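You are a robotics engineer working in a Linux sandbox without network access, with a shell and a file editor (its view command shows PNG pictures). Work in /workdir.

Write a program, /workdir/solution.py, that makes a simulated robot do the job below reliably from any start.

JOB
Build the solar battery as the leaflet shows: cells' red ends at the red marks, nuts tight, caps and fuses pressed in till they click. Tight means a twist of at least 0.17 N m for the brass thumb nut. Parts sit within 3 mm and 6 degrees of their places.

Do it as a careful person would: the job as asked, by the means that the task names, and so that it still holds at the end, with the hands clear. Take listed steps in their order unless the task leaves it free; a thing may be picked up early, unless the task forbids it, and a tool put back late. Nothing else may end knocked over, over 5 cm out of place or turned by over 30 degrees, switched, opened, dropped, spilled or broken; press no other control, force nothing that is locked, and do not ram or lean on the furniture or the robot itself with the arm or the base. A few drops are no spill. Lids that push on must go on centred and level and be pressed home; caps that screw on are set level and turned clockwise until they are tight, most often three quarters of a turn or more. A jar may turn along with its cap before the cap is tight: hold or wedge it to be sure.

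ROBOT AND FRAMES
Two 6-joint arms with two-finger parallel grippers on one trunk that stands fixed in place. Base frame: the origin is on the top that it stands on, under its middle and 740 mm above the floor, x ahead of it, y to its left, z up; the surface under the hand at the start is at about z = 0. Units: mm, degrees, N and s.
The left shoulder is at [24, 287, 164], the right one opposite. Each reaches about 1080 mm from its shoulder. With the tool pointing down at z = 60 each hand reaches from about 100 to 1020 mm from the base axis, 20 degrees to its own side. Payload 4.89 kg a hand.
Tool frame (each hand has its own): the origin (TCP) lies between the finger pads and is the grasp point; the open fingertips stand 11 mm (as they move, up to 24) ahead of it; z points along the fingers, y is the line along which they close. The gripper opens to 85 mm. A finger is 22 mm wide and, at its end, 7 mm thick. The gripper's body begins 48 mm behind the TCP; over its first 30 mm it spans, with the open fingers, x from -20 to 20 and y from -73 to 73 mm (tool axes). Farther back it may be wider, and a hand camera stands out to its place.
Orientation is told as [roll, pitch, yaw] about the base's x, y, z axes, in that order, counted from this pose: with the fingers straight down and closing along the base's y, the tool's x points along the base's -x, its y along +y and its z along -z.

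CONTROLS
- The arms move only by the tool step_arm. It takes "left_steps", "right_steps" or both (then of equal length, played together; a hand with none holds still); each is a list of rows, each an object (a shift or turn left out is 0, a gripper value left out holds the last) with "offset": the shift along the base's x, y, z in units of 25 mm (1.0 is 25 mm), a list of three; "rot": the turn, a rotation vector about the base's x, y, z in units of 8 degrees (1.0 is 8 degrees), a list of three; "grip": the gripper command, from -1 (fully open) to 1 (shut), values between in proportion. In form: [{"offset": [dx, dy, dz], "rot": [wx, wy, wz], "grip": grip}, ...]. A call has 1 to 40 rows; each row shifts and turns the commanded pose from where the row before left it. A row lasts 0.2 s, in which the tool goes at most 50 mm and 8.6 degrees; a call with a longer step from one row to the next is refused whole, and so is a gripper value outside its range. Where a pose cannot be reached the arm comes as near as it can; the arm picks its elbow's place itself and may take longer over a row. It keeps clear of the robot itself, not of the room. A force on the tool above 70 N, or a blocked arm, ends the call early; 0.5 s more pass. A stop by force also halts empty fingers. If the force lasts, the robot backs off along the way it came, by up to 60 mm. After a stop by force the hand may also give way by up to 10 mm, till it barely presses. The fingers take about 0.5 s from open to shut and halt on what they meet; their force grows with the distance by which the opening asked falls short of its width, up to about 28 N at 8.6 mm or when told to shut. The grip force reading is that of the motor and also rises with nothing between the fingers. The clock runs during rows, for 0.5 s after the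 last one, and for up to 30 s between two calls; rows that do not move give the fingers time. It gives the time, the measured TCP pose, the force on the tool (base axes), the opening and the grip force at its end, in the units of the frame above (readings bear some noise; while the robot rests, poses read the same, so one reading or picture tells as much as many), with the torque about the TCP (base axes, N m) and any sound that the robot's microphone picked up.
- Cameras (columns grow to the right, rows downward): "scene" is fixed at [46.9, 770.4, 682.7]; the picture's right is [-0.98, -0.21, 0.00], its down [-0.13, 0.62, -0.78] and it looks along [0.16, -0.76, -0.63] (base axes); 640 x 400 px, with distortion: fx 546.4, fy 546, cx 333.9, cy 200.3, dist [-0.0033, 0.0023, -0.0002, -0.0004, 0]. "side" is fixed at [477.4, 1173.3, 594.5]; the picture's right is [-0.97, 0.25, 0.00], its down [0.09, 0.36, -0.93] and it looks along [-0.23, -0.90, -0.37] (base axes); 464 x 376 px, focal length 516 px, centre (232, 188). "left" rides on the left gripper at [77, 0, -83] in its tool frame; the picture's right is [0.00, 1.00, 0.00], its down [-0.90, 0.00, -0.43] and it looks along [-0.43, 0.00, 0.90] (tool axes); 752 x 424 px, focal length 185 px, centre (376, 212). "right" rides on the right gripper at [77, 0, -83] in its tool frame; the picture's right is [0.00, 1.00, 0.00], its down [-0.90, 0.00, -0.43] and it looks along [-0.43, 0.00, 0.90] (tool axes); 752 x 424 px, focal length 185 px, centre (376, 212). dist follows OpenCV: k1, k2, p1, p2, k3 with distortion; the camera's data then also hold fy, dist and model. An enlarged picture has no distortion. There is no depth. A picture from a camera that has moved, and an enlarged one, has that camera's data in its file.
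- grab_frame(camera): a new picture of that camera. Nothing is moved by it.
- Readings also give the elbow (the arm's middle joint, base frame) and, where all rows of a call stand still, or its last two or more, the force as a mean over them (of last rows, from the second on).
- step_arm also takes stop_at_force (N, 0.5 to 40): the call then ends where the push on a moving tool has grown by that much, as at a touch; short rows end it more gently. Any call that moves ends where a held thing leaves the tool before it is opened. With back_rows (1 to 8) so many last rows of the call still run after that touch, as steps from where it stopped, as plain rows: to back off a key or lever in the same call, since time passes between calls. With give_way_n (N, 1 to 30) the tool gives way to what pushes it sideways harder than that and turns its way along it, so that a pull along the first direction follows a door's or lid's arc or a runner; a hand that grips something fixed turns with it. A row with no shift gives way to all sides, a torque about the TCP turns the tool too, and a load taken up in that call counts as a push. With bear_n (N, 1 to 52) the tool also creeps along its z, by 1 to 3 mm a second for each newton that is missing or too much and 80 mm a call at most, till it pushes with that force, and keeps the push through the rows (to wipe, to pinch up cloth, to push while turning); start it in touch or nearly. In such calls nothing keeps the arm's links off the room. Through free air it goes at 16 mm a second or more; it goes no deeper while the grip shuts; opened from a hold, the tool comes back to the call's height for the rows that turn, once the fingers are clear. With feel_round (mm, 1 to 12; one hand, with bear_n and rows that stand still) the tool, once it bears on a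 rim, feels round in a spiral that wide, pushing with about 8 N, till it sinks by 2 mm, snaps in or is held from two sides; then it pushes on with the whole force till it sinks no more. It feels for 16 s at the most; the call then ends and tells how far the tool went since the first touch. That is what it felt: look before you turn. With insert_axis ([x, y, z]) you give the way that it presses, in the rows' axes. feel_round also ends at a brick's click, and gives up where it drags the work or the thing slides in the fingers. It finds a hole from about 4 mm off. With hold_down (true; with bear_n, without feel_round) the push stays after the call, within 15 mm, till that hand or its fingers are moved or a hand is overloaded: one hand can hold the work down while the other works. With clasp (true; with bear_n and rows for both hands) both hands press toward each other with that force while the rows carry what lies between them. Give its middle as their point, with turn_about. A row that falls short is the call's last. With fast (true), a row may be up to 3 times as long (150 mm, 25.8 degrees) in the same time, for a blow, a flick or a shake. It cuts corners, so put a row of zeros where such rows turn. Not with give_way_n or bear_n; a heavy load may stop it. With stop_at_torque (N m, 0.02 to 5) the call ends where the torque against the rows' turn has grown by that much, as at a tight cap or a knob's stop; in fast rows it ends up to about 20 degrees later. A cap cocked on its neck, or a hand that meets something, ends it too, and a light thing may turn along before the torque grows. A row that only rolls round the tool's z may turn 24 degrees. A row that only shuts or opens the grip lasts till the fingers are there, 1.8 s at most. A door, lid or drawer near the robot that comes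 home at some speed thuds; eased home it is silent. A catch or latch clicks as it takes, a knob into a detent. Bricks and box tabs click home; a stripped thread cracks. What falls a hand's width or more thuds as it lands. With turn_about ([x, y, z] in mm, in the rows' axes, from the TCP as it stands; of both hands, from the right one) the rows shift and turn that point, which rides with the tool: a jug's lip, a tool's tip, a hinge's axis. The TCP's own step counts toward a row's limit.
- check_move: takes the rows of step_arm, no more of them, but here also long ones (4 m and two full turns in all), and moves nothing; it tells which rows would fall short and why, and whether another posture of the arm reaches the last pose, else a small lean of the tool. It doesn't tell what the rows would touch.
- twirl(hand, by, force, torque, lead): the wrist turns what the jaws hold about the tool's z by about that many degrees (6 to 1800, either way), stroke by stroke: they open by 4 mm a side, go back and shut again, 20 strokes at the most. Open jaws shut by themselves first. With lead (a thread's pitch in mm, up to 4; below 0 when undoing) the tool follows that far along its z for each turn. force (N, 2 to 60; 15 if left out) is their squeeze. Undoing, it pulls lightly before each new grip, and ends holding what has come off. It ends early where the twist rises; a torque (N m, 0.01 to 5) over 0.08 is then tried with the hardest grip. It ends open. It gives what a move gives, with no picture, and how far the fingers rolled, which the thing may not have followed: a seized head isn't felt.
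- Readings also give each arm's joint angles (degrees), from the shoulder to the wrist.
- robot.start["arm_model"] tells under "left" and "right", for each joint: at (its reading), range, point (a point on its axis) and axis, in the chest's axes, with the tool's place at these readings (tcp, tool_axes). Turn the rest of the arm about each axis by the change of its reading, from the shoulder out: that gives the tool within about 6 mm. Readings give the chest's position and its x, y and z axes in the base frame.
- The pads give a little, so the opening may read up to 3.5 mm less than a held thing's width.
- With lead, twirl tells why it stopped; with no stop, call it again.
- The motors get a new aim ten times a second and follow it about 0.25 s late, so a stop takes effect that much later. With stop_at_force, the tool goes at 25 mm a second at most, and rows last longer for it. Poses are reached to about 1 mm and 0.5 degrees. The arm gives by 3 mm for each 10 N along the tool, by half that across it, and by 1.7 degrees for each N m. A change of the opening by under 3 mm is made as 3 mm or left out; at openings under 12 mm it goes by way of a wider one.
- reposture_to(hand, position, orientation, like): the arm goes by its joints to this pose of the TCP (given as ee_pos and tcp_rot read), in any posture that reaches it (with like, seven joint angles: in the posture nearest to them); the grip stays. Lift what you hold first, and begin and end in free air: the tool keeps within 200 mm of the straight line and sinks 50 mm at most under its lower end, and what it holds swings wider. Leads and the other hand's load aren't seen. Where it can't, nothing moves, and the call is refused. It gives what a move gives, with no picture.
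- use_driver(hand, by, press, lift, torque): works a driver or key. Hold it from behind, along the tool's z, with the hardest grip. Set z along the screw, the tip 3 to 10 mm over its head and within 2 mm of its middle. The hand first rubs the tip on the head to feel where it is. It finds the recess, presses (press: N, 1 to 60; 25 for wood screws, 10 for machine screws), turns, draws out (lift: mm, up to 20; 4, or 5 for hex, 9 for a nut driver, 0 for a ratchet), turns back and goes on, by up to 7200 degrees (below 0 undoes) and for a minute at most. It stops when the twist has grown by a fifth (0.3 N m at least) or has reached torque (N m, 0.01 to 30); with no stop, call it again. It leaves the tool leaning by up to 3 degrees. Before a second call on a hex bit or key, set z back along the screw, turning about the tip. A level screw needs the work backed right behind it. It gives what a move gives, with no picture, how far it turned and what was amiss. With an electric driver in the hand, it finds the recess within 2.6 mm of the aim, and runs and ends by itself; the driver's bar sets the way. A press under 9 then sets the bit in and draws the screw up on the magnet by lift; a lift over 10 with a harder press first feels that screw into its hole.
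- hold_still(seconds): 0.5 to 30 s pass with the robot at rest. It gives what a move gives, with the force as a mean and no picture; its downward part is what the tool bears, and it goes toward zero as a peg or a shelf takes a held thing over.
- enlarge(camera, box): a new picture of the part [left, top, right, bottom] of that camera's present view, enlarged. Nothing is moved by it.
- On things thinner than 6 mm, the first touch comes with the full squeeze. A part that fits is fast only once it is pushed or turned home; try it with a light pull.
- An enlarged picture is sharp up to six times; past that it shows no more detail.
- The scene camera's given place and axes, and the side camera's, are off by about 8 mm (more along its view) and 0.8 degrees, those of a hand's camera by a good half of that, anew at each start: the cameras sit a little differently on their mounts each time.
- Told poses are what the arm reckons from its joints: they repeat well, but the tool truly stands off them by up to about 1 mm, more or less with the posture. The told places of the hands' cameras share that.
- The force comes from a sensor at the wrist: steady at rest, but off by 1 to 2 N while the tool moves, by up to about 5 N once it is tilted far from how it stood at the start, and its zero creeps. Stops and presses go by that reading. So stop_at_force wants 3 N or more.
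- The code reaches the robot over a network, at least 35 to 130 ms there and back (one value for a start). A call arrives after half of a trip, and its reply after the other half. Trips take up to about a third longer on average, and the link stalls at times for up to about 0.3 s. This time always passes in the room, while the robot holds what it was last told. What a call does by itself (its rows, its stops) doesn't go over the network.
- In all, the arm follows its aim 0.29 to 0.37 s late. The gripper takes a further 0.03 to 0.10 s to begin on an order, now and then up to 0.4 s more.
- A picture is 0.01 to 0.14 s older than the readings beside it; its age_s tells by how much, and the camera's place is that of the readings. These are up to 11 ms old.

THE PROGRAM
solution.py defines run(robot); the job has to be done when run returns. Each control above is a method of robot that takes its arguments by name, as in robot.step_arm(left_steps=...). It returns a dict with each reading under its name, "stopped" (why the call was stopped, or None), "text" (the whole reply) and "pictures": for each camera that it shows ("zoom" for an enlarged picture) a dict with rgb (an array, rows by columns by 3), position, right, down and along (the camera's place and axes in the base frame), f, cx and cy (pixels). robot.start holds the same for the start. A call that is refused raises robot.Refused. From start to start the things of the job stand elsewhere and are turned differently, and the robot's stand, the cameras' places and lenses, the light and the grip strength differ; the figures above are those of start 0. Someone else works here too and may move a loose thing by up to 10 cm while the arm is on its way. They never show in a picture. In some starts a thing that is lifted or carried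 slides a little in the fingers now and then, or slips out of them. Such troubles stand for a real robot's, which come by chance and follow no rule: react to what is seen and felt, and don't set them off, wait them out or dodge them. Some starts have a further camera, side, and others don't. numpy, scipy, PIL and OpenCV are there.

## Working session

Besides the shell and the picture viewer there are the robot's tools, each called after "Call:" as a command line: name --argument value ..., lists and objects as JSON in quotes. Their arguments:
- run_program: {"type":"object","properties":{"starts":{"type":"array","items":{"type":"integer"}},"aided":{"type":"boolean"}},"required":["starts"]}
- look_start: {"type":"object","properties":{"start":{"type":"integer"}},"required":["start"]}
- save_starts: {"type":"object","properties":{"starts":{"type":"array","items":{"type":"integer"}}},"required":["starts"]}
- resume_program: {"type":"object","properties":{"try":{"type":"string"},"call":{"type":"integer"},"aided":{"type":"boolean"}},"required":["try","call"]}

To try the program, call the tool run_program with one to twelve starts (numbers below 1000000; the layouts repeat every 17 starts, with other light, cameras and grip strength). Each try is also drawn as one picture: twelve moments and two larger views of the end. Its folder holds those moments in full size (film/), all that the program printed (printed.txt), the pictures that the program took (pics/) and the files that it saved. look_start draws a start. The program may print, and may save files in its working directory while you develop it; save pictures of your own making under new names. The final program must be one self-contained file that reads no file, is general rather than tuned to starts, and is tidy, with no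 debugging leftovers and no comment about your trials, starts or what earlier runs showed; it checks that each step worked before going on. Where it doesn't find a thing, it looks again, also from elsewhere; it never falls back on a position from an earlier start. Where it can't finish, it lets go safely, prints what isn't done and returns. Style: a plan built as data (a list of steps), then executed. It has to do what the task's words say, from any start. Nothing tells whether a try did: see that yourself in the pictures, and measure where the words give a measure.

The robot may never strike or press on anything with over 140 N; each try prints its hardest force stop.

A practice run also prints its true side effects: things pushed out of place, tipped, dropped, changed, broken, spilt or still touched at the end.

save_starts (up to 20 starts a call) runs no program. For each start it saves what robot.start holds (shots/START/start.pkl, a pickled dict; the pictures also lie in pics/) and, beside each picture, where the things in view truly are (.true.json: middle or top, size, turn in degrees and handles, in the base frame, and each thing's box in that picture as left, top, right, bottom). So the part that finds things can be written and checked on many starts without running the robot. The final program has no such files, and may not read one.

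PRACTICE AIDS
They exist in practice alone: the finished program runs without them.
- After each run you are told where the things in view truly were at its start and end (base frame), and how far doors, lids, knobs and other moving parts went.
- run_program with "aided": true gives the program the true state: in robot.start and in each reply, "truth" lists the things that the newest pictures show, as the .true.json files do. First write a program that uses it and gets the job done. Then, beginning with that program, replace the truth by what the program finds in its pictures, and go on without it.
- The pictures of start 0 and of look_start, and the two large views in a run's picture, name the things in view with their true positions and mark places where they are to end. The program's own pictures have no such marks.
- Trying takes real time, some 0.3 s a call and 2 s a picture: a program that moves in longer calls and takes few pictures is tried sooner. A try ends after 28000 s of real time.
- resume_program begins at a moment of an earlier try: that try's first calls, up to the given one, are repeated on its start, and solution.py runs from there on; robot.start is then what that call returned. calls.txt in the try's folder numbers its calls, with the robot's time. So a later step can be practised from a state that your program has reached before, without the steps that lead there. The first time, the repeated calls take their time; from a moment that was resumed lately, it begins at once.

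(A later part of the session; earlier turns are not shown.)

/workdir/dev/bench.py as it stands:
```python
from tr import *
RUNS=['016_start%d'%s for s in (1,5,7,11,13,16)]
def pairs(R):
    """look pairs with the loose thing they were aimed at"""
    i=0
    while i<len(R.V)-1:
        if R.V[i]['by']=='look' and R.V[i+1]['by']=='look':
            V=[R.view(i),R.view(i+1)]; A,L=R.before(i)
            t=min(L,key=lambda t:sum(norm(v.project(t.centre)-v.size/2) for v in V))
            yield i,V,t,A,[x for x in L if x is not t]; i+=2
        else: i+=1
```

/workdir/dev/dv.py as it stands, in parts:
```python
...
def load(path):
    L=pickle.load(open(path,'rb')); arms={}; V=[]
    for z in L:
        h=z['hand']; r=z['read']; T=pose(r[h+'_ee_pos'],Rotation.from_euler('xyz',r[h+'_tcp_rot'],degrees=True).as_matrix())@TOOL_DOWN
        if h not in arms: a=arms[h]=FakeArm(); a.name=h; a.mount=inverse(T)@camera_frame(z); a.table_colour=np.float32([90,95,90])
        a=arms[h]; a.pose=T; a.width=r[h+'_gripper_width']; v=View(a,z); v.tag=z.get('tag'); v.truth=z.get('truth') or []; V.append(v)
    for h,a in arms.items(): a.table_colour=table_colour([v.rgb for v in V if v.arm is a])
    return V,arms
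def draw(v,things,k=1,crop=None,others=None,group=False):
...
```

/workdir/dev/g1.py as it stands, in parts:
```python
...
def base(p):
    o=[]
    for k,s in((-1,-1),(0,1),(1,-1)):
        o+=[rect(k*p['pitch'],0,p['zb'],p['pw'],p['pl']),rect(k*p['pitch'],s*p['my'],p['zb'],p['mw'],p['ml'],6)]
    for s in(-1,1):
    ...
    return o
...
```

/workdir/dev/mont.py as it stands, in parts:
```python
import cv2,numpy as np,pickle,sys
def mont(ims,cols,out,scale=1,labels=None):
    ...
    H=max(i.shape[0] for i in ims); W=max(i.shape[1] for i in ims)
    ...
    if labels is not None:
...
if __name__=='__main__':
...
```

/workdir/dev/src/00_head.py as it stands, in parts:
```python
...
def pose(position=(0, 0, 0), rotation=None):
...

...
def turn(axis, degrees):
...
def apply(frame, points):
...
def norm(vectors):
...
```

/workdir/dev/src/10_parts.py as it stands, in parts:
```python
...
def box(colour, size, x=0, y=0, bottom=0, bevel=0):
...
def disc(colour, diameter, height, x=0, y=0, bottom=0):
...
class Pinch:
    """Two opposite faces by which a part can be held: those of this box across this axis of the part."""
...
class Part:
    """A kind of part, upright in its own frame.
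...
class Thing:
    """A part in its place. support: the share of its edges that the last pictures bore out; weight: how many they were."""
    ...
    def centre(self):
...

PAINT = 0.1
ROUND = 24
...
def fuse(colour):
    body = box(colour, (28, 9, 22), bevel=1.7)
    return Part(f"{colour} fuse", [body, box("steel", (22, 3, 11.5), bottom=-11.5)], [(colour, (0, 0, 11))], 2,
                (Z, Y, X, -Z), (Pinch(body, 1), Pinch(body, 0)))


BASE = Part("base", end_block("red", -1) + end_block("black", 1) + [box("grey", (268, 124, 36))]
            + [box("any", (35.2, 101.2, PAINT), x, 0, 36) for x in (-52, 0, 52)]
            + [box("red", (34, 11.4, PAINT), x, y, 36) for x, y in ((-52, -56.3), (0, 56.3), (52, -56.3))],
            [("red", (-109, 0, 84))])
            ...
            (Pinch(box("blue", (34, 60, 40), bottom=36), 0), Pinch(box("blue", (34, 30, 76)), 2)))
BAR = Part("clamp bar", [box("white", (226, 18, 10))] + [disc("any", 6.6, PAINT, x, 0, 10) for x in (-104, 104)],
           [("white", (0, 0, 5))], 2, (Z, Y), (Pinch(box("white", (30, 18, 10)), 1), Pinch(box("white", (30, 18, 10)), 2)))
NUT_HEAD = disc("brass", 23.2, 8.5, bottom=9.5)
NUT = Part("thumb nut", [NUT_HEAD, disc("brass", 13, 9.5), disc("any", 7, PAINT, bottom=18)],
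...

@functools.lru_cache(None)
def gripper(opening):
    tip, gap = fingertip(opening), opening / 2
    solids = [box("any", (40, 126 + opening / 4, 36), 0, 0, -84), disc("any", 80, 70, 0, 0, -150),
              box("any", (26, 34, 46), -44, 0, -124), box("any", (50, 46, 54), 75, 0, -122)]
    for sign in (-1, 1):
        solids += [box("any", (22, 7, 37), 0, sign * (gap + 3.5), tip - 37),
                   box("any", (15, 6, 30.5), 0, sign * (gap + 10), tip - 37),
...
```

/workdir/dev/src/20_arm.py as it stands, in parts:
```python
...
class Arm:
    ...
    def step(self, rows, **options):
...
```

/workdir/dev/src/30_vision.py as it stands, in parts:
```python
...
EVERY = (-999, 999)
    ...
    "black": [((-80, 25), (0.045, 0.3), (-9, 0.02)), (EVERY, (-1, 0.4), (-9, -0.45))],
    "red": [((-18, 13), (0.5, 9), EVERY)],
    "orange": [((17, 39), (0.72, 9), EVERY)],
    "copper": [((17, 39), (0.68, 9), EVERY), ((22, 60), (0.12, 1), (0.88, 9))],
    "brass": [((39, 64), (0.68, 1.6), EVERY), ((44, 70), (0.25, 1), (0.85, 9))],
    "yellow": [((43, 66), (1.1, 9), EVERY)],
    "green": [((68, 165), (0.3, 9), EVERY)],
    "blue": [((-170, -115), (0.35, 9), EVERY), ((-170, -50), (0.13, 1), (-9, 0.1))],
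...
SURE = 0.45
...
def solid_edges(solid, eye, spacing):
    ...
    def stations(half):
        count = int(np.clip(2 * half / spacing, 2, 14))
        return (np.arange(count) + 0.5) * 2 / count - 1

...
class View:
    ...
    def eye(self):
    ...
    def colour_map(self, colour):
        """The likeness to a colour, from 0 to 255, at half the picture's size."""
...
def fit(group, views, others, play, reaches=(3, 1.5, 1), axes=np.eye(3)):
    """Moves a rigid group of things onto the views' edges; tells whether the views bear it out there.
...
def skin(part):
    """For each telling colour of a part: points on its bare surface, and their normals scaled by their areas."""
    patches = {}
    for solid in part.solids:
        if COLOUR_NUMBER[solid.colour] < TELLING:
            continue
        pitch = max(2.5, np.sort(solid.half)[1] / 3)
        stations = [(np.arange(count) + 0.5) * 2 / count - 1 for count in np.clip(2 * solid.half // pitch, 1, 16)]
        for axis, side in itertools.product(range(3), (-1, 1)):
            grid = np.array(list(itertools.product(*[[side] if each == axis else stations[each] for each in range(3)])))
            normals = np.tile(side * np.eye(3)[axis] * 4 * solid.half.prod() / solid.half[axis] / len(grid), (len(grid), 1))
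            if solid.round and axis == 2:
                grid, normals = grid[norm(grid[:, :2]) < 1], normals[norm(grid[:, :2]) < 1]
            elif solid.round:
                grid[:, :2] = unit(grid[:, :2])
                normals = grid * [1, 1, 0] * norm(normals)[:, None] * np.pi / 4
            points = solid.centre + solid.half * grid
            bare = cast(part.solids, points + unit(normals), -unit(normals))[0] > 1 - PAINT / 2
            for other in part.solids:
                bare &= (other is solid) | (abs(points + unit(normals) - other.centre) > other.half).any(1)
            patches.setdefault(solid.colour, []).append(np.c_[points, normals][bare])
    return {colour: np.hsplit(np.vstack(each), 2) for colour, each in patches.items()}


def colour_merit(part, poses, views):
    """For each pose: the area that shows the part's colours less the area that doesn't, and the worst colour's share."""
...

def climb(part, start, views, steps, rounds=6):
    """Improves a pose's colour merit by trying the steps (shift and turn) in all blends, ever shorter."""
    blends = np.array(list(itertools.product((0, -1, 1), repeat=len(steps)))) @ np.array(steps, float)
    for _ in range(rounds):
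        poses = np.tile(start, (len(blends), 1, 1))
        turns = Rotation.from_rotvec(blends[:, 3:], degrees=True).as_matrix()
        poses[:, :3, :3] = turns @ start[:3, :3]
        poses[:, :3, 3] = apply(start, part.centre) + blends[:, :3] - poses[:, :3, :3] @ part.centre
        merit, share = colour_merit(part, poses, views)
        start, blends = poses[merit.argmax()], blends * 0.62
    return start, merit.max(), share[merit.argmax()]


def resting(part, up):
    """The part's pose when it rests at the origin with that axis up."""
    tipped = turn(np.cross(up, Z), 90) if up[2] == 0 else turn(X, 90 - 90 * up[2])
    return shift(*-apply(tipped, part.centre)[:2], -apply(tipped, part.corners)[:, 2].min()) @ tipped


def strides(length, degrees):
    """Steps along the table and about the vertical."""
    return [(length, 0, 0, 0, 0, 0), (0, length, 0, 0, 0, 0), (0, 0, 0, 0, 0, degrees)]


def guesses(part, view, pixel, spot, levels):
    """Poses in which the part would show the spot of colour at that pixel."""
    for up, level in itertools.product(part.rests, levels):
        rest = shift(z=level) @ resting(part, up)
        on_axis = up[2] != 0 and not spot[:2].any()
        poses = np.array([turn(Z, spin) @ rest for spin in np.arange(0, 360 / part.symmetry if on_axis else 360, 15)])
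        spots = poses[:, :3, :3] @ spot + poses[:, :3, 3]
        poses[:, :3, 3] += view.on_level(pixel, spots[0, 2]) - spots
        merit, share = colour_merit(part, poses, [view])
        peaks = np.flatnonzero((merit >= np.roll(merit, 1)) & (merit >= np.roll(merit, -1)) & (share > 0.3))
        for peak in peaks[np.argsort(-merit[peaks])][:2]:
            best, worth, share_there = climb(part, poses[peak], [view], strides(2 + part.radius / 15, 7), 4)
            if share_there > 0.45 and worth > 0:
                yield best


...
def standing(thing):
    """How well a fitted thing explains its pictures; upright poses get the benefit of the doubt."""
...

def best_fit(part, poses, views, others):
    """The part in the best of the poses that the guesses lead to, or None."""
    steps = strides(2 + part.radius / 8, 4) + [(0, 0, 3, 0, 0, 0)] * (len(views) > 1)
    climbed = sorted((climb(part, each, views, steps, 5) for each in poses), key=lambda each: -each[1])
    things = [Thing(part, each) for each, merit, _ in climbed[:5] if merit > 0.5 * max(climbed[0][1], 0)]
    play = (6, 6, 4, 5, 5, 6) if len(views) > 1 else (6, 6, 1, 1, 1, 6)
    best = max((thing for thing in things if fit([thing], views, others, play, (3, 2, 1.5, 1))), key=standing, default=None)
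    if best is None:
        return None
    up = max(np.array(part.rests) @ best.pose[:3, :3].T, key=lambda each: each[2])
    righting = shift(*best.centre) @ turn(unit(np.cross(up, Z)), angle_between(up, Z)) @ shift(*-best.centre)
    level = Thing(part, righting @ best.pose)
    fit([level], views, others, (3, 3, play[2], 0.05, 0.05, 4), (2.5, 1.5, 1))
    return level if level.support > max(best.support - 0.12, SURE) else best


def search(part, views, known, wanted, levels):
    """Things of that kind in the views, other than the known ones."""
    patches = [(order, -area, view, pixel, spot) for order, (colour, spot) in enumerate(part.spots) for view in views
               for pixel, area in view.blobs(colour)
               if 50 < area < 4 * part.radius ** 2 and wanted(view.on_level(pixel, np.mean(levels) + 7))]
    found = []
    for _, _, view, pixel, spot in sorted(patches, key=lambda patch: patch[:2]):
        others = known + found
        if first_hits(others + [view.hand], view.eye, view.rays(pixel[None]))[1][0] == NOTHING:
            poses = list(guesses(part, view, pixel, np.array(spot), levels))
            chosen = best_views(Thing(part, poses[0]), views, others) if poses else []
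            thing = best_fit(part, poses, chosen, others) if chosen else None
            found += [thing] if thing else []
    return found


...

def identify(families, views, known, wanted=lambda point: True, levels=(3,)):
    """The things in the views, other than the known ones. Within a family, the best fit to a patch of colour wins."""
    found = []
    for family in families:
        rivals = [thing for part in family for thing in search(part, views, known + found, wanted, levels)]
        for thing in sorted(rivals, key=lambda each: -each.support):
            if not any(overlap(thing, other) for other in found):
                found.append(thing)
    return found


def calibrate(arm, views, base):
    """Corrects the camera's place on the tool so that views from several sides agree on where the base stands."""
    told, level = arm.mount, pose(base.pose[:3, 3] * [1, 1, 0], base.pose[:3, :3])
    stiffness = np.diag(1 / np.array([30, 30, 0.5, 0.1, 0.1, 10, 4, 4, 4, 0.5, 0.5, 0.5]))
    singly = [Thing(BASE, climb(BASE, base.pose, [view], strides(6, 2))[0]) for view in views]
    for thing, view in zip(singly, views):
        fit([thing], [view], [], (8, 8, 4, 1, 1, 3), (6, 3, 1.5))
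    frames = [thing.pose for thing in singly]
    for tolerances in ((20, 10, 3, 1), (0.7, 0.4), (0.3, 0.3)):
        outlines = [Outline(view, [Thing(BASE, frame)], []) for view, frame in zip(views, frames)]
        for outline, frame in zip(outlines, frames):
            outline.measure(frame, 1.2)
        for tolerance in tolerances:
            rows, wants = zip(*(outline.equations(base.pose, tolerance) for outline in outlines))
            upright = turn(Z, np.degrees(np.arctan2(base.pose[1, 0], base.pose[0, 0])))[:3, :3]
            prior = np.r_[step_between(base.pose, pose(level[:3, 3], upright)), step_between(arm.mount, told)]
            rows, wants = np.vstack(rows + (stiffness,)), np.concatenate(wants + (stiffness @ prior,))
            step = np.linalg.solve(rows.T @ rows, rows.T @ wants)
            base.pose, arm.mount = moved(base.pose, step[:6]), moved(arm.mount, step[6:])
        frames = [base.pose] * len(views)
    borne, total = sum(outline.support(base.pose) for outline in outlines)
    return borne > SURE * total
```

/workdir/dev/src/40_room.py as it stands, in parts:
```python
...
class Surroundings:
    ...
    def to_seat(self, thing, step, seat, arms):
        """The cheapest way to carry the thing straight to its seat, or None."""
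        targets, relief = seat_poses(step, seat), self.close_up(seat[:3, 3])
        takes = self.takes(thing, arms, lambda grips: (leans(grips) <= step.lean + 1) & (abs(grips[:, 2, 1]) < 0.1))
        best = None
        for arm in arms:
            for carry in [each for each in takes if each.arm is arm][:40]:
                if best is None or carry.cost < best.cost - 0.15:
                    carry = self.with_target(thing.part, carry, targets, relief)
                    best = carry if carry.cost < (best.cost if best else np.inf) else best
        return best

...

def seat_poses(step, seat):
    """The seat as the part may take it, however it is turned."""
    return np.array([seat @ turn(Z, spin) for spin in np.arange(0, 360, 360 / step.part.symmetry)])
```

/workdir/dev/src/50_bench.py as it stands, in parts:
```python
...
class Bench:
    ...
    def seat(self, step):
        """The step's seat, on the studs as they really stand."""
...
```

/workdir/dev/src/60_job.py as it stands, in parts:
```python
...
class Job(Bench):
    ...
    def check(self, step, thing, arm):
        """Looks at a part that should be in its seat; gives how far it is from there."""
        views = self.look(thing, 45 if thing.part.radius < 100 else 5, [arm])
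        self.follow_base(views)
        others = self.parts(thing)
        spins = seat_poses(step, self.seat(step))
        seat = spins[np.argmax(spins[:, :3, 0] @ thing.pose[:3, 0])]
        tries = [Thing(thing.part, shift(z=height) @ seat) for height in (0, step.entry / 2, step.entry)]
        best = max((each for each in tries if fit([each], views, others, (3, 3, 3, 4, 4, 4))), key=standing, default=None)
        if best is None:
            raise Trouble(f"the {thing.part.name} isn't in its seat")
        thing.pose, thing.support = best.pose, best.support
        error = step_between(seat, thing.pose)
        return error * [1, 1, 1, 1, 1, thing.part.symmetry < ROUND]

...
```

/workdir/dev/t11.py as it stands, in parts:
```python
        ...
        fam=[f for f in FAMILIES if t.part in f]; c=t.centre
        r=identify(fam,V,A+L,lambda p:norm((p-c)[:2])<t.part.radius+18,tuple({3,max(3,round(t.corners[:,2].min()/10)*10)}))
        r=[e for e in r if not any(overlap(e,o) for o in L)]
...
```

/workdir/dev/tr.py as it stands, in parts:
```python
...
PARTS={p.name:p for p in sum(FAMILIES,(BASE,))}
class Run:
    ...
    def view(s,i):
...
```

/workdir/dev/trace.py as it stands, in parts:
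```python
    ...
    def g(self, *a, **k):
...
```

View /workdir/view/m.png

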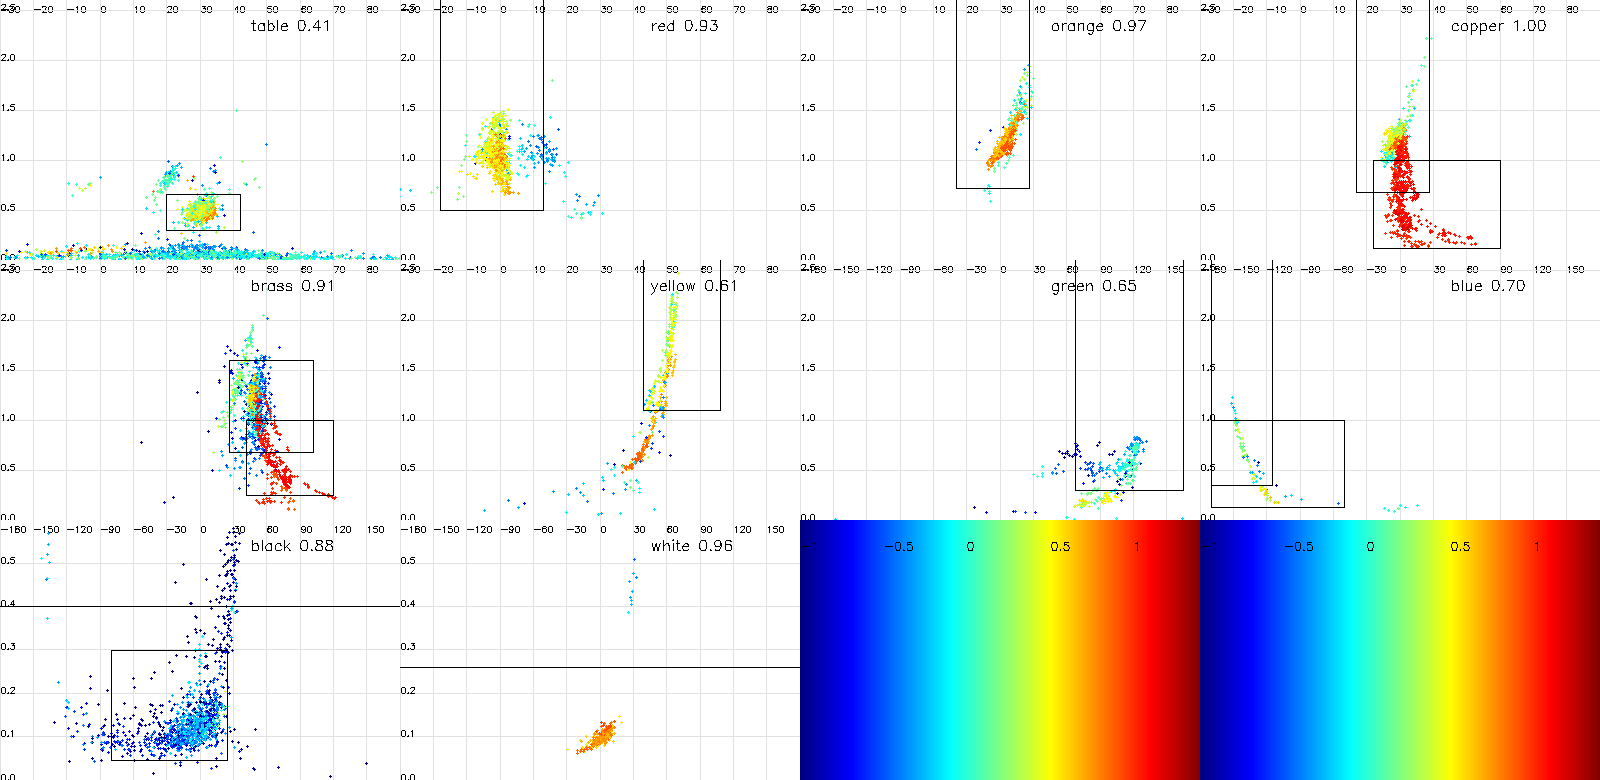

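```bash
cd /workdir/dev; python3 - <<'E'
p='src/30_vision.py'; s=open(p).read()
s=s.replace('"yellow": [((43, 66), (1.1, 9), EVERY)],','"yellow": [((41, 66), (0.95, 9), EVERY), ((36, 60), (0.45, 1.2), (0.62, 9))],')
s=s.replace('"green": [((68, 165), (0.3, 9), EVERY)],','"green": [((62, 165), (0.3, 9), EVERY), ((55, 165), (0.12, 1), (0.25, 9))],')
s=s.replace('"red": [((-18, 13),','"red": [((-18, 15),')
s=s.replace('"brass": [((39, 64), (0.68, 1.6), EVERY)','"brass": [((38, 64), (0.68, 1.9), EVERY)')
open(p,'w').write(s)
E
python3 t11.py
cat > t14.py <<'E'
"""t14.py 5:42,11:56 -> overlay of close-look results"""
from bench import *
res=pickle.load(open('t11.pkl','rb')); ims=[];lab=[]
for a in sys.argv[1].split(','):
    s,i=a.split(':'); n='016_start'+s; i=int(i); R=Run(n); T=[Thing(PARTS[x],p) for x,p,q in res[n,i]]
    for j in(i,i+1): ims.append(draw(R.view(j),T)); lab.append(a)
mont(ims,4,'/workdir/view/m.png',float(sys.argv[2]) if len(sys.argv)>2 else .55,lab)
E
```

```text
1 39 yellow fuse(479,213,7.2 t90 q0.50) -> yellow fuse(480,213,5.0 t90 q0.62)
cpu 12
5 24 thumb nut(189,458,8.6 t90 q0.57) -> thumb nut(188,458,10.2 t90 q0.74)
5 38 black cap(424,188,19.2 t90 q0.55) ->
5 42 yellow fuse(505,-115,3.7 t90 q0.55) -> yellow fuse(503,-114,10.0 t90 q0.66)
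5 44 green fuse(437,-119,7.9 t112 q0.67) -> green fuse(436,-108,3.7 t90 q0.61) black cap(434,-94,19.3 t180 q0.49)
5 58 black cap(430,-491,12.6 t90 q0.53) ->
cpu 10
7 37 thumb nut(190,414,9.3 t90 q0.66) -> thumb nut(190,415,10.4 t90 q0.72)
7 41 yellow fuse(496,146,3.2 t90 q0.59) -> yellow fuse(495,146,5.4 t90 q0.70)
7 53 clamp bar(365,-15,10.2 t0 q0.78) -> clamp bar(366,-15,10.5 t0 q0.58)
cpu 10
11 24 thumb nut(188,383,8.3 t90 q0.64) -> thumb nut(188,382,10.6 t90 q0.75)
11 40 clamp bar(550,39,11.3 t90 q0.48) ->
11 42 red busbar(281,-4,6.3 t0 q0.73) -> red busbar(281,-5,5.3 t0 q0.88) black busbar(271,-52,7.4 t0 q0.49)
11 44 yellow fuse(501,-162,3.7 t90 q0.55) -> yellow fuse(501,-163,5.7 t90 q0.58)
11 56 clamp bar(363,-312,9.0 t84 q0.55) -> clamp bar(358,-316,11.6 t1 q0.48)
11 60 black cap(320,-509,13.0 t90 q0.50) ->
11 62 black cap(329,-560,13.0 t90 q0.49) ->
11 64 black cap(433,-605,12.9 t90 q0.48) ->
cpu 15
13 40 clamp bar(549,66,11.7 t90 q0.46) -> clamp bar(563,56,13.1 t90 q0.45)
13 46 green fuse(438,-216,8.3 t106 q0.70) -> green fuse(438,-214,10.6 t4 q0.70)
13 56 clamp bar(371,-315,11.9 t0 q0.48) -> clamp bar(364,-315,11.6 t2 q0.82)
cpu 10
16 42 clamp bar(544,28,12.1 t90 q0.49) ->
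16 44 red cap(553,-100,23.9 t101 q0.53) ->
16 46 yellow fuse(492,-165,6.0 t90 q0.55) -> yellow fuse(492,-166,4.9 t90 q0.64)
16 48 black cap(555,-211,20.6 t100 q0.48) ->
16 56 green fuse(449,-260,16.5 t0 q0.46) -> green fuse(448,-260,23.3 t0 q0.82)
cpu 11
```

```bash
cd /workdir/dev; python3 t14.py 5:42,5:44,7:53,11:56,11:44,13:46,1:39,5:24
```

```text
(no output)
```

View /workdir/view/m.png

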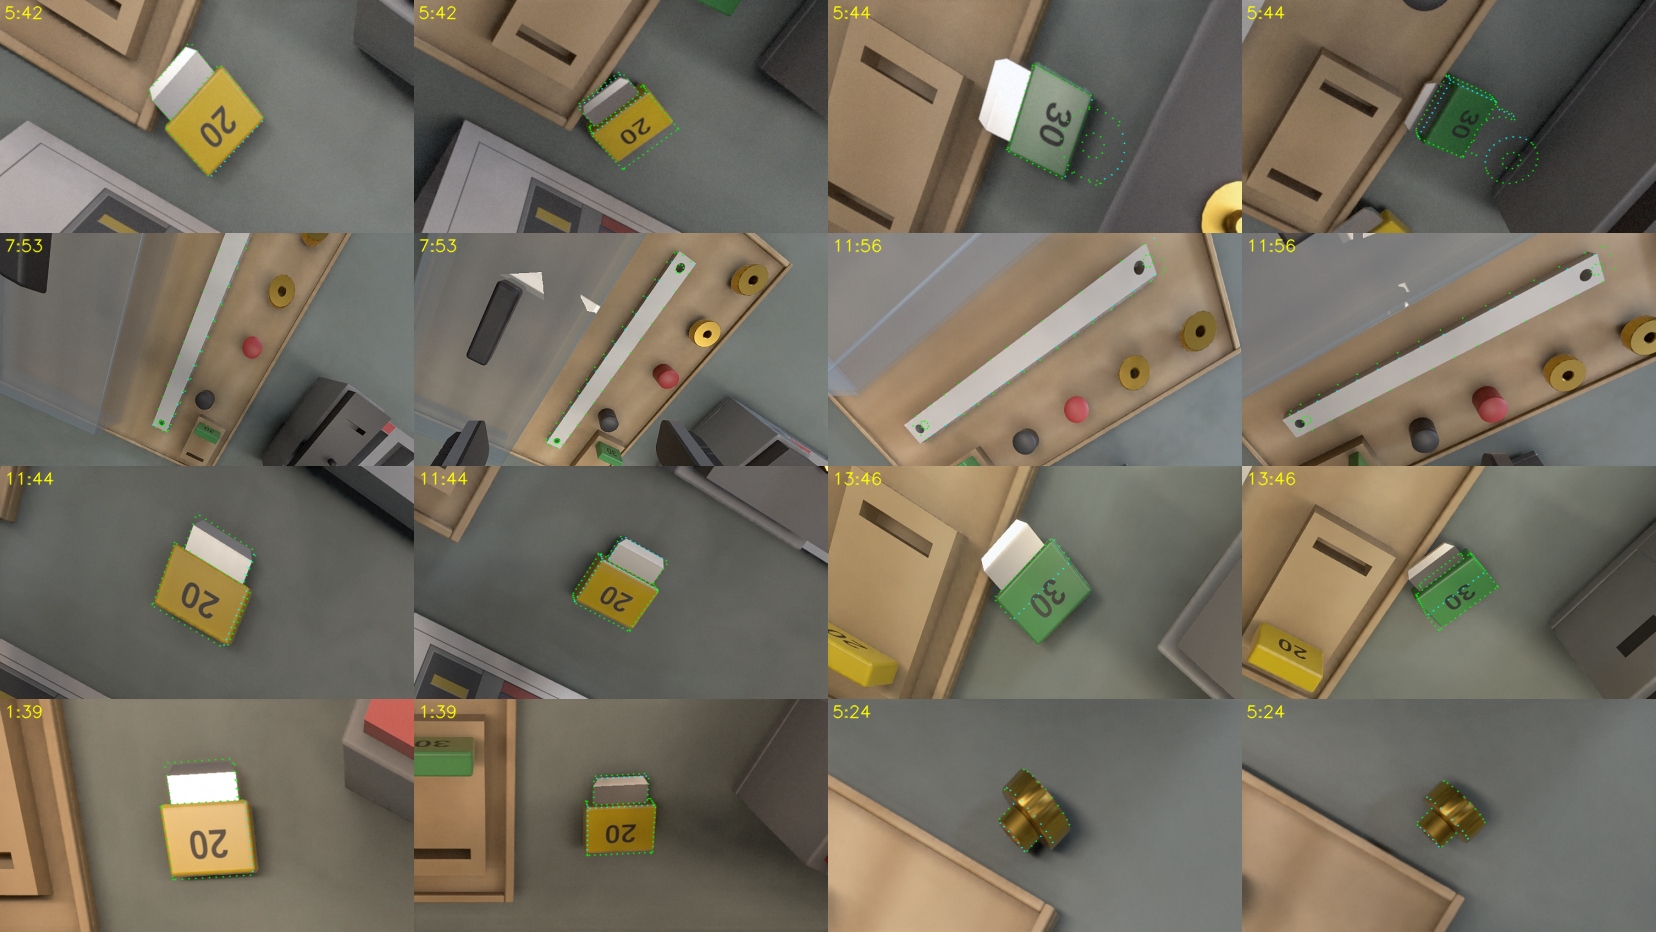

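```bash
cd /workdir/dev; python3 - <<'E'
p='src/30_vision.py'; s=open(p).read()
a=s.index('def climb('); b=s.index('def resting(')
s=s[:a]+'''def climb(part, start, views, steps, halvings=3):
    """Improves a pose's colour merit by trying the steps (shift and turn) in blends, and halving them when none helps."""
    blends = np.array([each for each in itertools.product((0, -1, 1), repeat=len(steps)) if np.count_nonzero(each) <= 3])
    blends = blends @ np.array(steps, float)
    for _ in range(4 * halvings):
        poses = np.tile(start, (len(blends), 1, 1))
        turns = Rotation.from_rotvec(blends[:, 3:], degrees=True).as_matrix()
        poses[:, :3, :3] = turns @ start[:3, :3]
        poses[:, :3, 3] = apply(start, part.centre) + blends[:, :3] - poses[:, :3, :3] @ part.centre
        merit, share = colour_merit(part, poses, views)
        start = poses[merit.argmax()]
        if merit.max() - merit[0] < 0.01 * abs(merit[0]):
            blends, halvings = blends / 2, halvings - 1
            if not halvings:
                break
    return start, merit.max(), share[merit.argmax()]


'''+s[b:]
a=s.index('def strides('); b=s.index('def guesses(')
s=s[:a]+'''def strides(part, freedom):
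    """Steps that suit the part's size: along the table, about the vertical, upward and tipping; the first few of these."""
    length, degrees = 2.5 + part.radius / 20, min(200 / part.radius, 10)
    return np.diag([length, length, 3, degrees, degrees, degrees])[[0, 1, 5, 2, 3, 4][:freedom]]


'''+s[b:]
s=s.replace('''        for peak in peaks[np.argsort(-merit[peaks])][:2]:
            best, worth, share_there = climb(part, poses[peak], [view], strides(2 + part.radius / 15, 7), 4)''','''        for peak in peaks[np.argsort(-merit[peaks])][:4]:
            best, worth, share_there = climb(part, poses[peak], [view], strides(part, 3), 2)''')
a=s.index('def best_fit('); b=s.index('    if best is None:\n        return None\n    up =')
s=s[:a]+'''def distinct(part, poses):
    """The poses without those in which the part looks as in an earlier one."""
    kept = []
    for frame in poses:
        spins = frame @ turns_of(part)
        if all(norm(apply(other, part.corners) - corners).max() > 4 + part.radius / 10
               for other in kept for corners in (apply(spin, part.corners) for spin in spins)):
            kept.append(frame)
    return kept


def best_fit(part, poses, views, others, close):
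    """The part in the best of the poses that the guesses lead to, or None. In a close look it may lie aslant."""
    for freedom in (3,) if len(views) == 1 else (4, 6) if close else (4,):
        climbed = sorted((climb(part, each, views, strides(part, freedom)) for each in poses), key=lambda each: -each[1])
        poses = distinct(part, [each for each, merit, _ in climbed if merit > 0.5 * max(climbed[0][1], 0)])[:10 if close else 5]
    things = [Thing(part, each) for each in poses]
    play = (6, 6, 4, 8, 8, 8) if len(views) > 1 else (6, 6, 1, 1, 1, 6)
    best = max((thing for thing in things if fit([thing], views, others, play, (3, 2.5, 2, 1.5, 1))), key=standing, default=None)
'''+s[b:]
s=s.replace('def search(part, views, known, wanted, levels):','def search(part, views, known, wanted, levels, close=False):')
s=s.replace('best_fit(part, poses, chosen, others) if','best_fit(part, poses, chosen, others, close) if')
s=s.replace('def identify(families, views, known, wanted=lambda point: True, levels=(3,)):','def identify(families, views, known, wanted, levels=(3,), close=False):')
s=s.replace('search(part, views, known + found, wanted, levels)]','search(part, views, known + found, wanted, levels, close)]')
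s=s.replace('climb(BASE, base.pose, [view], strides(6, 2))','climb(BASE, base.pose, [view], strides(BASE, 3))')
open(p,'w').write(s)
p='src/10_parts.py'; s=open(p).read()
s=s.replace('''PAINT = 0.1''','''@functools.lru_cache(None)
def turns_of(part):
    """The turns that leave the part looking the same."""
    return np.array([turn(Z, spin) for spin in np.arange(0, 360, 360 / part.symmetry)])


PAINT = 0.1''')
s=s.replace('[body, box("steel", (22, 3, 11.5), bottom=-11.5)]','[body, box("steel", (22, 3, 7.5), bottom=-7.5), box("steel", (19, 1, 3.5), bottom=-11)]')
open(p,'w').write(s)
p='src/40_room.py'; s=open(p).read()
s=s[:s.index('def seat_poses')].rstrip()+'\n\n'
s=s.replace('seat_poses(step, seat)','seat @ turns_of(step.part)')
open(p,'w').write(s)
p='src/60_job.py'; s=open(p).read()
s=s.replace('seat_poses(step, self.seat(step))','self.seat(step) @ turns_of(step.part)')
open(p,'w').write(s)
E
sed -i 's/round(t.corners\[:,2\].min()\/10)\*10)}))/round(t.corners[:,2].min()\/10)*10)}),True)/' t11.py; python3 t11.py; python3 t14.py 5:42,5:44,7:53,11:56,11:44,13:46,1:39,5:24
```

```text
1 39 yellow fuse(479,213,7.2 t90 q0.50) -> yellow fuse(480,213,4.9 t90 q0.73)
cpu 29
5 24 thumb nut(189,458,8.6 t90 q0.57) -> thumb nut(188,458,10.2 t90 q0.75)
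5 38 black cap(424,188,19.2 t90 q0.55) ->
5 42 yellow fuse(505,-114,3.7 t90 q0.55) -> yellow fuse(503,-114,8.4 t107 q0.78)
5 44 green fuse(437,-119,7.8 t112 q0.67) -> green fuse(437,-119,8.0 t108 q0.77) black cap(440,-94,22.7 t152 q0.51)
5 58 black cap(430,-491,12.6 t90 q0.53) ->
cpu 25
7 37 thumb nut(190,414,9.3 t90 q0.66) -> thumb nut(190,415,10.4 t90 q0.71)
7 41 yellow fuse(495,147,3.2 t90 q0.59) -> yellow fuse(495,146,5.6 t90 q0.74)
7 53 clamp bar(365,-15,10.2 t0 q0.78) -> clamp bar(359,-16,18.1 t93 q0.69)
cpu 28
11 24 thumb nut(188,383,8.3 t90 q0.64) -> thumb nut(188,382,10.6 t90 q0.74)
11 40 clamp bar(550,39,11.3 t90 q0.48) ->
11 42 red busbar(281,-4,6.3 t0 q0.73) -> red busbar(281,-5,5.3 t0 q0.88) black busbar(271,-52,7.4 t0 q0.50)
11 44 yellow fuse(501,-162,3.7 t90 q0.55) -> yellow fuse(501,-163,5.8 t90 q0.67) black cap(552,-205,24.8 t89 q0.47)
11 56 clamp bar(363,-312,9.0 t84 q0.55) -> clamp bar(358,-316,11.8 t2 q0.49)
11 60 black cap(320,-509,13.0 t90 q0.50) ->
11 62 black cap(329,-560,13.0 t90 q0.49) ->
11 64 black cap(433,-605,12.9 t90 q0.48) ->
cpu 49
13 38 red busbar(326,145,10.0 t0 q0.72) -> red busbar(326,145,10.7 t6 q0.93)
13 40 clamp bar(549,66,11.7 t90 q0.46) -> clamp bar(567,47,2.8 t87 q0.45)
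13 46 green fuse(438,-216,8.2 t106 q0.70) -> green fuse(437,-216,9.4 t107 q0.80)
13 56 clamp bar(371,-315,11.9 t0 q0.48) -> clamp bar(364,-316,19.3 t94 q0.68)
cpu 32
16 42 clamp bar(544,28,12.1 t90 q0.49) ->
16 44 red cap(553,-100,23.9 t101 q0.53) ->
16 46 yellow fuse(492,-165,6.0 t90 q0.55) -> yellow fuse(492,-166,4.7 t90 q0.74)
16 48 black cap(555,-211,20.6 t100 q0.48) ->
16 56 green fuse(449,-260,16.7 t0 q0.46) -> green fuse(448,-260,23.5 t0 q0.90)
16 60 clamp bar(365,-314,12.7 t0 q0.68) -> clamp bar(368,-316,19.0 t90 q0.58)
cpu 33
```

```bash
cd /workdir/dev; cat > t15.py <<'E'
from bench import *
import dv
D=lambda t:f"{t.part.name}({t.centre[0]:.1f},{t.centre[1]:.1f},{t.centre[2]:.1f} t{t.tilt:.0f} y{np.degrees(np.arctan2(t.pose[1,0],t.pose[0,0])):.1f} q{t.support:.2f} w{t.weight:.0f})"
_fit=dv.fit
def f(g,V,O,*a,**k):
    d=D(g[0]); m=colour_merit(g[0].part,g[0].pose[None],V); r=_fit(g,V,O,*a,**k); print('  ',d,np.round(m,2).ravel(),'->',D(g[0]),round(standing(g[0]),2)); return r
dv.fit=f
s,i0=sys.argv[1].split(':'); R=Run('016_start'+s)
for i,V,t,A,L in pairs(R):
    if i==int(i0):
        c=t.centre; r=search(t.part,V,A+L,lambda p:norm((p-c)[:2])<t.part.radius+18,tuple({3,max(3,round(t.corners[:,2].min()/10)*10)}),True)
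        print(*map(D,r)); col=t.part.spots[0][0]
        mont([draw(v,r) for v in V]+[cv2.cvtColor(cv2.resize(v.colour_map(col),tuple(v.size)),cv2.COLOR_GRAY2BGR) for v in V],2,'/workdir/view/m.png',1,['']*4)
E
python3 t15.py 13:56; python3 t15.py 11:56
```

```text
   clamp bar(369.2,-314.7,12.8 t3 y0.0 q0.00 w0) [3.07118e+03 9.00000e-01] -> clamp bar(366.6,-313.9,17.3 t34 y0.1 q0.48 w83) 2.42
   clamp bar(363.0,-315.3,17.2 t90 y180.0 q0.00 w0) [2.87529e+03 1.00000e+00] -> clamp bar(363.9,-316.4,19.3 t94 y-179.9 q0.68 w59) 3.5
   clamp bar(363.0,-315.4,17.2 t92 y-0.0 q0.00 w0) [2.85877e+03 1.00000e+00] -> clamp bar(363.9,-316.5,19.4 t86 y0.0 q0.54 w75) 2.76
   clamp bar(363.9,-316.4,19.3 t90 y-180.0 q0.00 w0) [2.75839e+03 9.80000e-01] -> clamp bar(364.9,-316.0,18.7 t90 y180.0 q0.45 w81) 2.04
clamp bar(363.9,-316.4,19.3 t94 y-179.9 q0.68 w59)
   clamp bar(343.8,-315.1,11.8 t4 y-0.0 q0.00 w0) [2.83329e+03 8.50000e-01] -> clamp bar(341.0,-316.2,12.9 t11 y-0.0 q0.42 w111) 2.2
   clamp bar(349.7,-316.3,18.0 t93 y0.4 q0.00 w0) [2.71046e+03 9.30000e-01] -> clamp bar(346.4,-317.1,18.5 t91 y-0.0 q0.41 w96) 1.83
   clamp bar(349.7,-316.2,18.0 t87 y-179.6 q0.00 w0) [2.70123e+03 9.30000e-01] -> clamp bar(346.4,-317.0,18.5 t89 y180.0 q0.41 w96) 1.83
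   clamp bar(359.1,-315.5,12.5 t4 y-0.0 q0.00 w0) [3.02123e+03 8.70000e-01] -> clamp bar(358.2,-315.8,11.8 t2 y-0.0 q0.49 w110) 3.06
   clamp bar(347.1,-313.3,12.0 t89 y0.0 q0.00 w0) [2.616e+03 9.200e-01] -> clamp bar(351.6,-312.2,7.9 t87 y0.0 q0.37 w81) 1.32
   clamp bar(347.1,-313.2,12.0 t91 y-180.0 q0.00 w0) [2.60559e+03 9.10000e-01] -> clamp bar(351.6,-312.2,7.9 t93 y-180.0 q0.46 w65) 1.9
   clamp bar(358.2,-315.8,11.8 t0 y-0.0 q0.00 w0) [2.93287e+03 8.50000e-01] -> clamp bar(357.6,-315.8,11.7 t0 y-0.1 q0.41 w100) 2.02
clamp bar(358.2,-315.8,11.8 t2 y-0.0 q0.49 w110)
```

View /workdir/view/m.png

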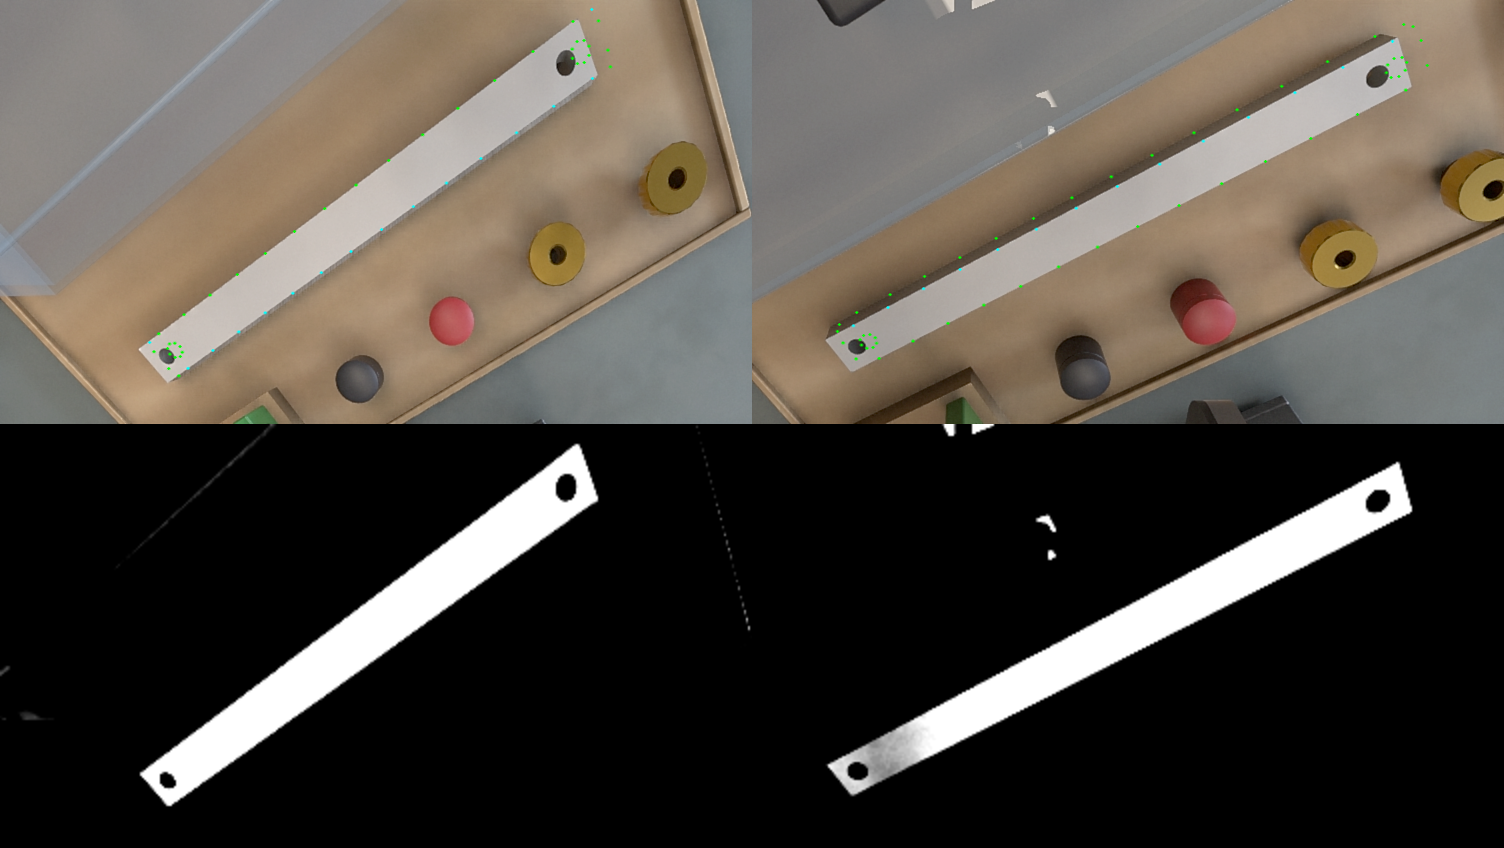

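```bash
cd /workdir/dev; python3 - <<'E'
p='src/30_vision.py'; s=open(p).read()
s=s.replace("count = int(np.clip(2 * half / spacing, 2, 14))","count = int(np.clip(2 * half / spacing, 2 + 2 * (half > 6), 14))")
s=s.replace("stations = [(np.arange(count) + 0.5) * 2 / count - 1 for count in np.clip(2 * solid.half // pitch, 1, 16)]",
 "stations = [np.linspace(-1, 1, int(np.clip(2 * half // pitch, 2, 30))) * (1 - min(1 / half, 0.5)) for half in solid.half]")
a=s.index('def best_fit('); b=s.index('def search(')
s=s[:a]+'''def best_fit(part, poses, views, others, tries):
    """The part in the best of the poses that the guesses lead to, or None. It is tried level first, then aslant."""
    best = Thing(part, np.eye(4))
    for freedom, play in ((4, (6, 6, 4, 0.1, 0.1, 8)), (6, (6, 6, 4, 8, 8, 8))) if len(views) > 1 else ((3, (6, 6, 1, 1, 1, 8)),):
        climbed = sorted((climb(part, each, views, strides(part, freedom)) for each in poses), key=lambda each: -each[1])
        poses = distinct(part, [each for each, merit, _ in climbed if merit > 0.5 * max(climbed[0][1], 0)])[:tries]
        things = [Thing(part, each) for each in poses]
        for thing in things:
            fit([thing], views, others, play, (3, 2.5, 2, 1.5, 1))
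        rival = max(things, key=standing, default=best)
        if rival.support > best.support + 0.08:
            best = rival
        if not 0.3 < best.support < 0.8:
            break
    return best if best.support > SURE else None


'''+s[b:]
s=s.replace('levels, close=False):','levels, tries=4):').replace('levels=(3,), close=False):','levels=(3,), tries=4):').replace('others, close) if','others, tries) if').replace('levels, close)]','levels, tries)]')
open(p,'w').write(s)
p='src/10_parts.py'; s=open(p).read()
a=s.index('BAR = Part('); b=s.index('NUT_HEAD =')
s=s[:a]+'''BAR = Part("clamp bar", [box("any", (226, 18, 10 - PAINT)), box("white", (226, 18, PAINT), bottom=10 - PAINT)]
           + [disc("any", 6.6, PAINT, x, 0, 10) for x in (-104, 104)],
           [("white", (0, 0, 10))], 2, (Z,), (Pinch(box("any", (30, 18, 10)), 1),))
'''+s[b:]
open(p,'w').write(s)
E
sed -i 's/,True)/,10)/' t11.py t15.py; python3 t11.py;
```

```text
1 39 yellow fuse(479,213,7.2 t90 q0.50) -> yellow fuse(480,213,5.0 t90 q0.73)
cpu 20
5 24 thumb nut(189,458,8.6 t90 q0.57) -> thumb nut(188,458,10.3 t90 q0.73)
5 38 black cap(424,188,19.2 t90 q0.55) ->
5 42 yellow fuse(505,-114,3.7 t90 q0.55) -> yellow fuse(503,-114,8.4 t107 q0.77)
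5 44 green fuse(437,-119,7.8 t112 q0.67) -> green fuse(437,-119,7.9 t108 q0.78) black cap(437,-87,11.5 t90 q0.55)
5 58 black cap(430,-491,12.6 t90 q0.53) ->
cpu 22
7 27 cell(432,616,51.8 t0 q0.59) -> cell(368,612,51.4 t0 q0.51)
7 37 thumb nut(190,414,9.3 t90 q0.66) -> thumb nut(190,415,11.4 t90 q0.71)
7 41 yellow fuse(495,147,3.2 t90 q0.59) -> yellow fuse(495,146,5.6 t90 q0.74)
cpu 23
11 24 thumb nut(188,383,8.3 t90 q0.64) -> thumb nut(188,382,10.6 t90 q0.74)
11 40 clamp bar(550,39,11.3 t90 q0.48) ->
11 42 red busbar(281,-4,6.3 t0 q0.73) -> red busbar(281,-5,5.3 t0 q0.88) black busbar(271,-52,7.4 t0 q0.49)
11 44 yellow fuse(501,-162,3.7 t90 q0.55) -> yellow fuse(501,-163,5.8 t90 q0.66)
11 60 black cap(320,-509,13.0 t90 q0.50) ->
11 62 black cap(329,-560,13.0 t90 q0.49) ->
11 64 black cap(433,-605,12.9 t90 q0.48) ->
cpu 33
13 38 red busbar(326,145,10.0 t0 q0.72) -> red busbar(326,145,11.4 t3 q0.91)
13 40 clamp bar(549,66,11.7 t90 q0.46) ->
13 46 green fuse(438,-216,8.2 t106 q0.70) -> green fuse(437,-216,9.4 t107 q0.81)
13 56 clamp bar(371,-315,11.9 t0 q0.48) -> clamp bar(364,-315,11.4 t0 q0.96)
cpu 27
16 42 clamp bar(544,28,12.1 t90 q0.49) ->
16 44 red cap(553,-100,23.9 t101 q0.53) ->
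16 46 yellow fuse(492,-165,6.0 t90 q0.55) -> yellow fuse(492,-166,4.7 t90 q0.74)
16 48 black cap(555,-211,20.6 t100 q0.48) ->
16 56 green fuse(449,-260,16.7 t0 q0.46) -> green fuse(448,-260,23.5 t0 q0.89)
cpu 27
```

```bash
cd /workdir/dev; python3 t15.py 13:38; python3 t15.py 7:27; python3 - <<'E'
import pickle,collections,numpy as np
r=pickle.load(open('t11.pkl','rb')); c=collections.defaultdict(list)
for k,l in r.items():
    for n,p,q in l: c[n].append(round(q,2))
for n,l in c.items(): print(n,*sorted(l))
E
```

```text
   red busbar(326.4,144.7,10.2 t0 y20.5 q0.00 w0) [1.08422e+03 9.20000e-01] -> red busbar(326.2,144.9,11.2 t0 y20.2 q0.90 w178) 9.86
   red busbar(325.0,144.4,6.5 t180 y20.5 q0.00 w0) [5.8338e+02 5.8000e-01] -> red busbar(326.2,144.8,3.7 t180 y20.2 q0.73 w147) 5.54
   red busbar(326.0,145.0,11.0 t0 y20.3 q0.00 w0) [1.07122e+03 9.20000e-01] -> red busbar(326.6,144.6,10.6 t0 y20.0 q0.00 w0) -0.0
   red busbar(327.1,145.6,8.3 t180 y20.3 q0.00 w0) [588.4    0.59] -> red busbar(326.2,144.9,3.8 t180 y20.1 q0.87 w90) 5.53
   red busbar(330.3,148.2,1.5 t90 y-68.2 q0.00 w0) [55.76  0.32] -> red busbar(331.0,148.3,-2.5 t90 y-70.5 q0.05 w85) -1.6
   red busbar(327.8,141.9,5.8 t90 y-159.8 q0.00 w0) [410.57   0.86] -> red busbar(328.1,141.6,2.0 t90 y-159.7 q0.61 w35) 2.26
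   red busbar(325.8,147.1,4.5 t90 y-148.9 q0.00 w0) [371.38   0.82] -> red busbar(327.8,146.6,-0.6 t90 y-150.2 q0.53 w9) 0.94
   red busbar(325.6,146.2,7.2 t27 y-160.4 q0.00 w0) [9.0606e+02 8.2000e-01] -> red busbar(326.2,145.0,11.4 t3 y-159.8 q0.91 w109) 7.82
red busbar(326.2,144.9,11.2 t0 y20.2 q0.90 w178) red busbar(326.2,144.9,3.8 t180 y20.1 q0.87 w90) red busbar(326.2,145.0,11.4 t3 y-159.8 q0.91 w109)
   cell(369.0,612.8,49.7 t0 y92.2 q0.00 w0) [130.51   0.47] -> cell(368.5,612.0,51.4 t0 y93.8 q0.51 w191) 4.33
   cell(404.0,580.8,47.4 t0 y-176.4 q0.00 w0) [94.9   0.51] -> cell(402.3,581.4,52.3 t0 y-176.2 q0.47 w189) 3.74
   cell(404.0,580.8,49.7 t5 y-177.0 q0.00 w0) [429.72   0.52] -> cell(402.5,583.8,50.6 t4 y-176.6 q0.44 w188) 3.25
   cell(369.0,612.8,49.7 t2 y92.9 q0.00 w0) [428.12   0.49] -> cell(370.3,612.0,49.6 t3 y94.1 q0.50 w195) 4.26
cell(368.5,612.0,51.4 t0 y93.8 q0.51 w191)
orange busbar 0.85 0.86 0.86 0.86 0.87 0.89 0.89 0.9 0.91 0.91 0.92 0.92
cell 0.51 0.66 0.67 0.67 0.69 0.7
thumb nut 0.66 0.68 0.71 0.73 0.74 0.77 0.8 0.8 0.82 0.83 0.83 0.83 0.83 0.83 0.84 0.84 0.84 0.84 0.84 0.84 0.84 0.85 0.85 0.85 0.85 0.85 0.86 0.86 0.86 0.86 0.86 0.87 0.87 0.87 0.88
black busbar 0.49 0.81 0.81 0.81 0.84 0.85 0.85
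red busbar 0.88 0.88 0.9 0.91 0.91 0.91
yellow fuse 0.66 0.73 0.74 0.74 0.77 0.85
black cap 0.55 0.67 0.72 0.73 0.75 0.78 0.79
green fuse 0.72 0.77 0.78 0.81 0.88 0.89
red cap 0.79 0.79 0.81 0.82 0.83 0.83
clamp bar 0.88 0.91 0.96 0.96 0.96 0.97
guard 0.72 0.75 0.8 0.84 0.85 0.87
```

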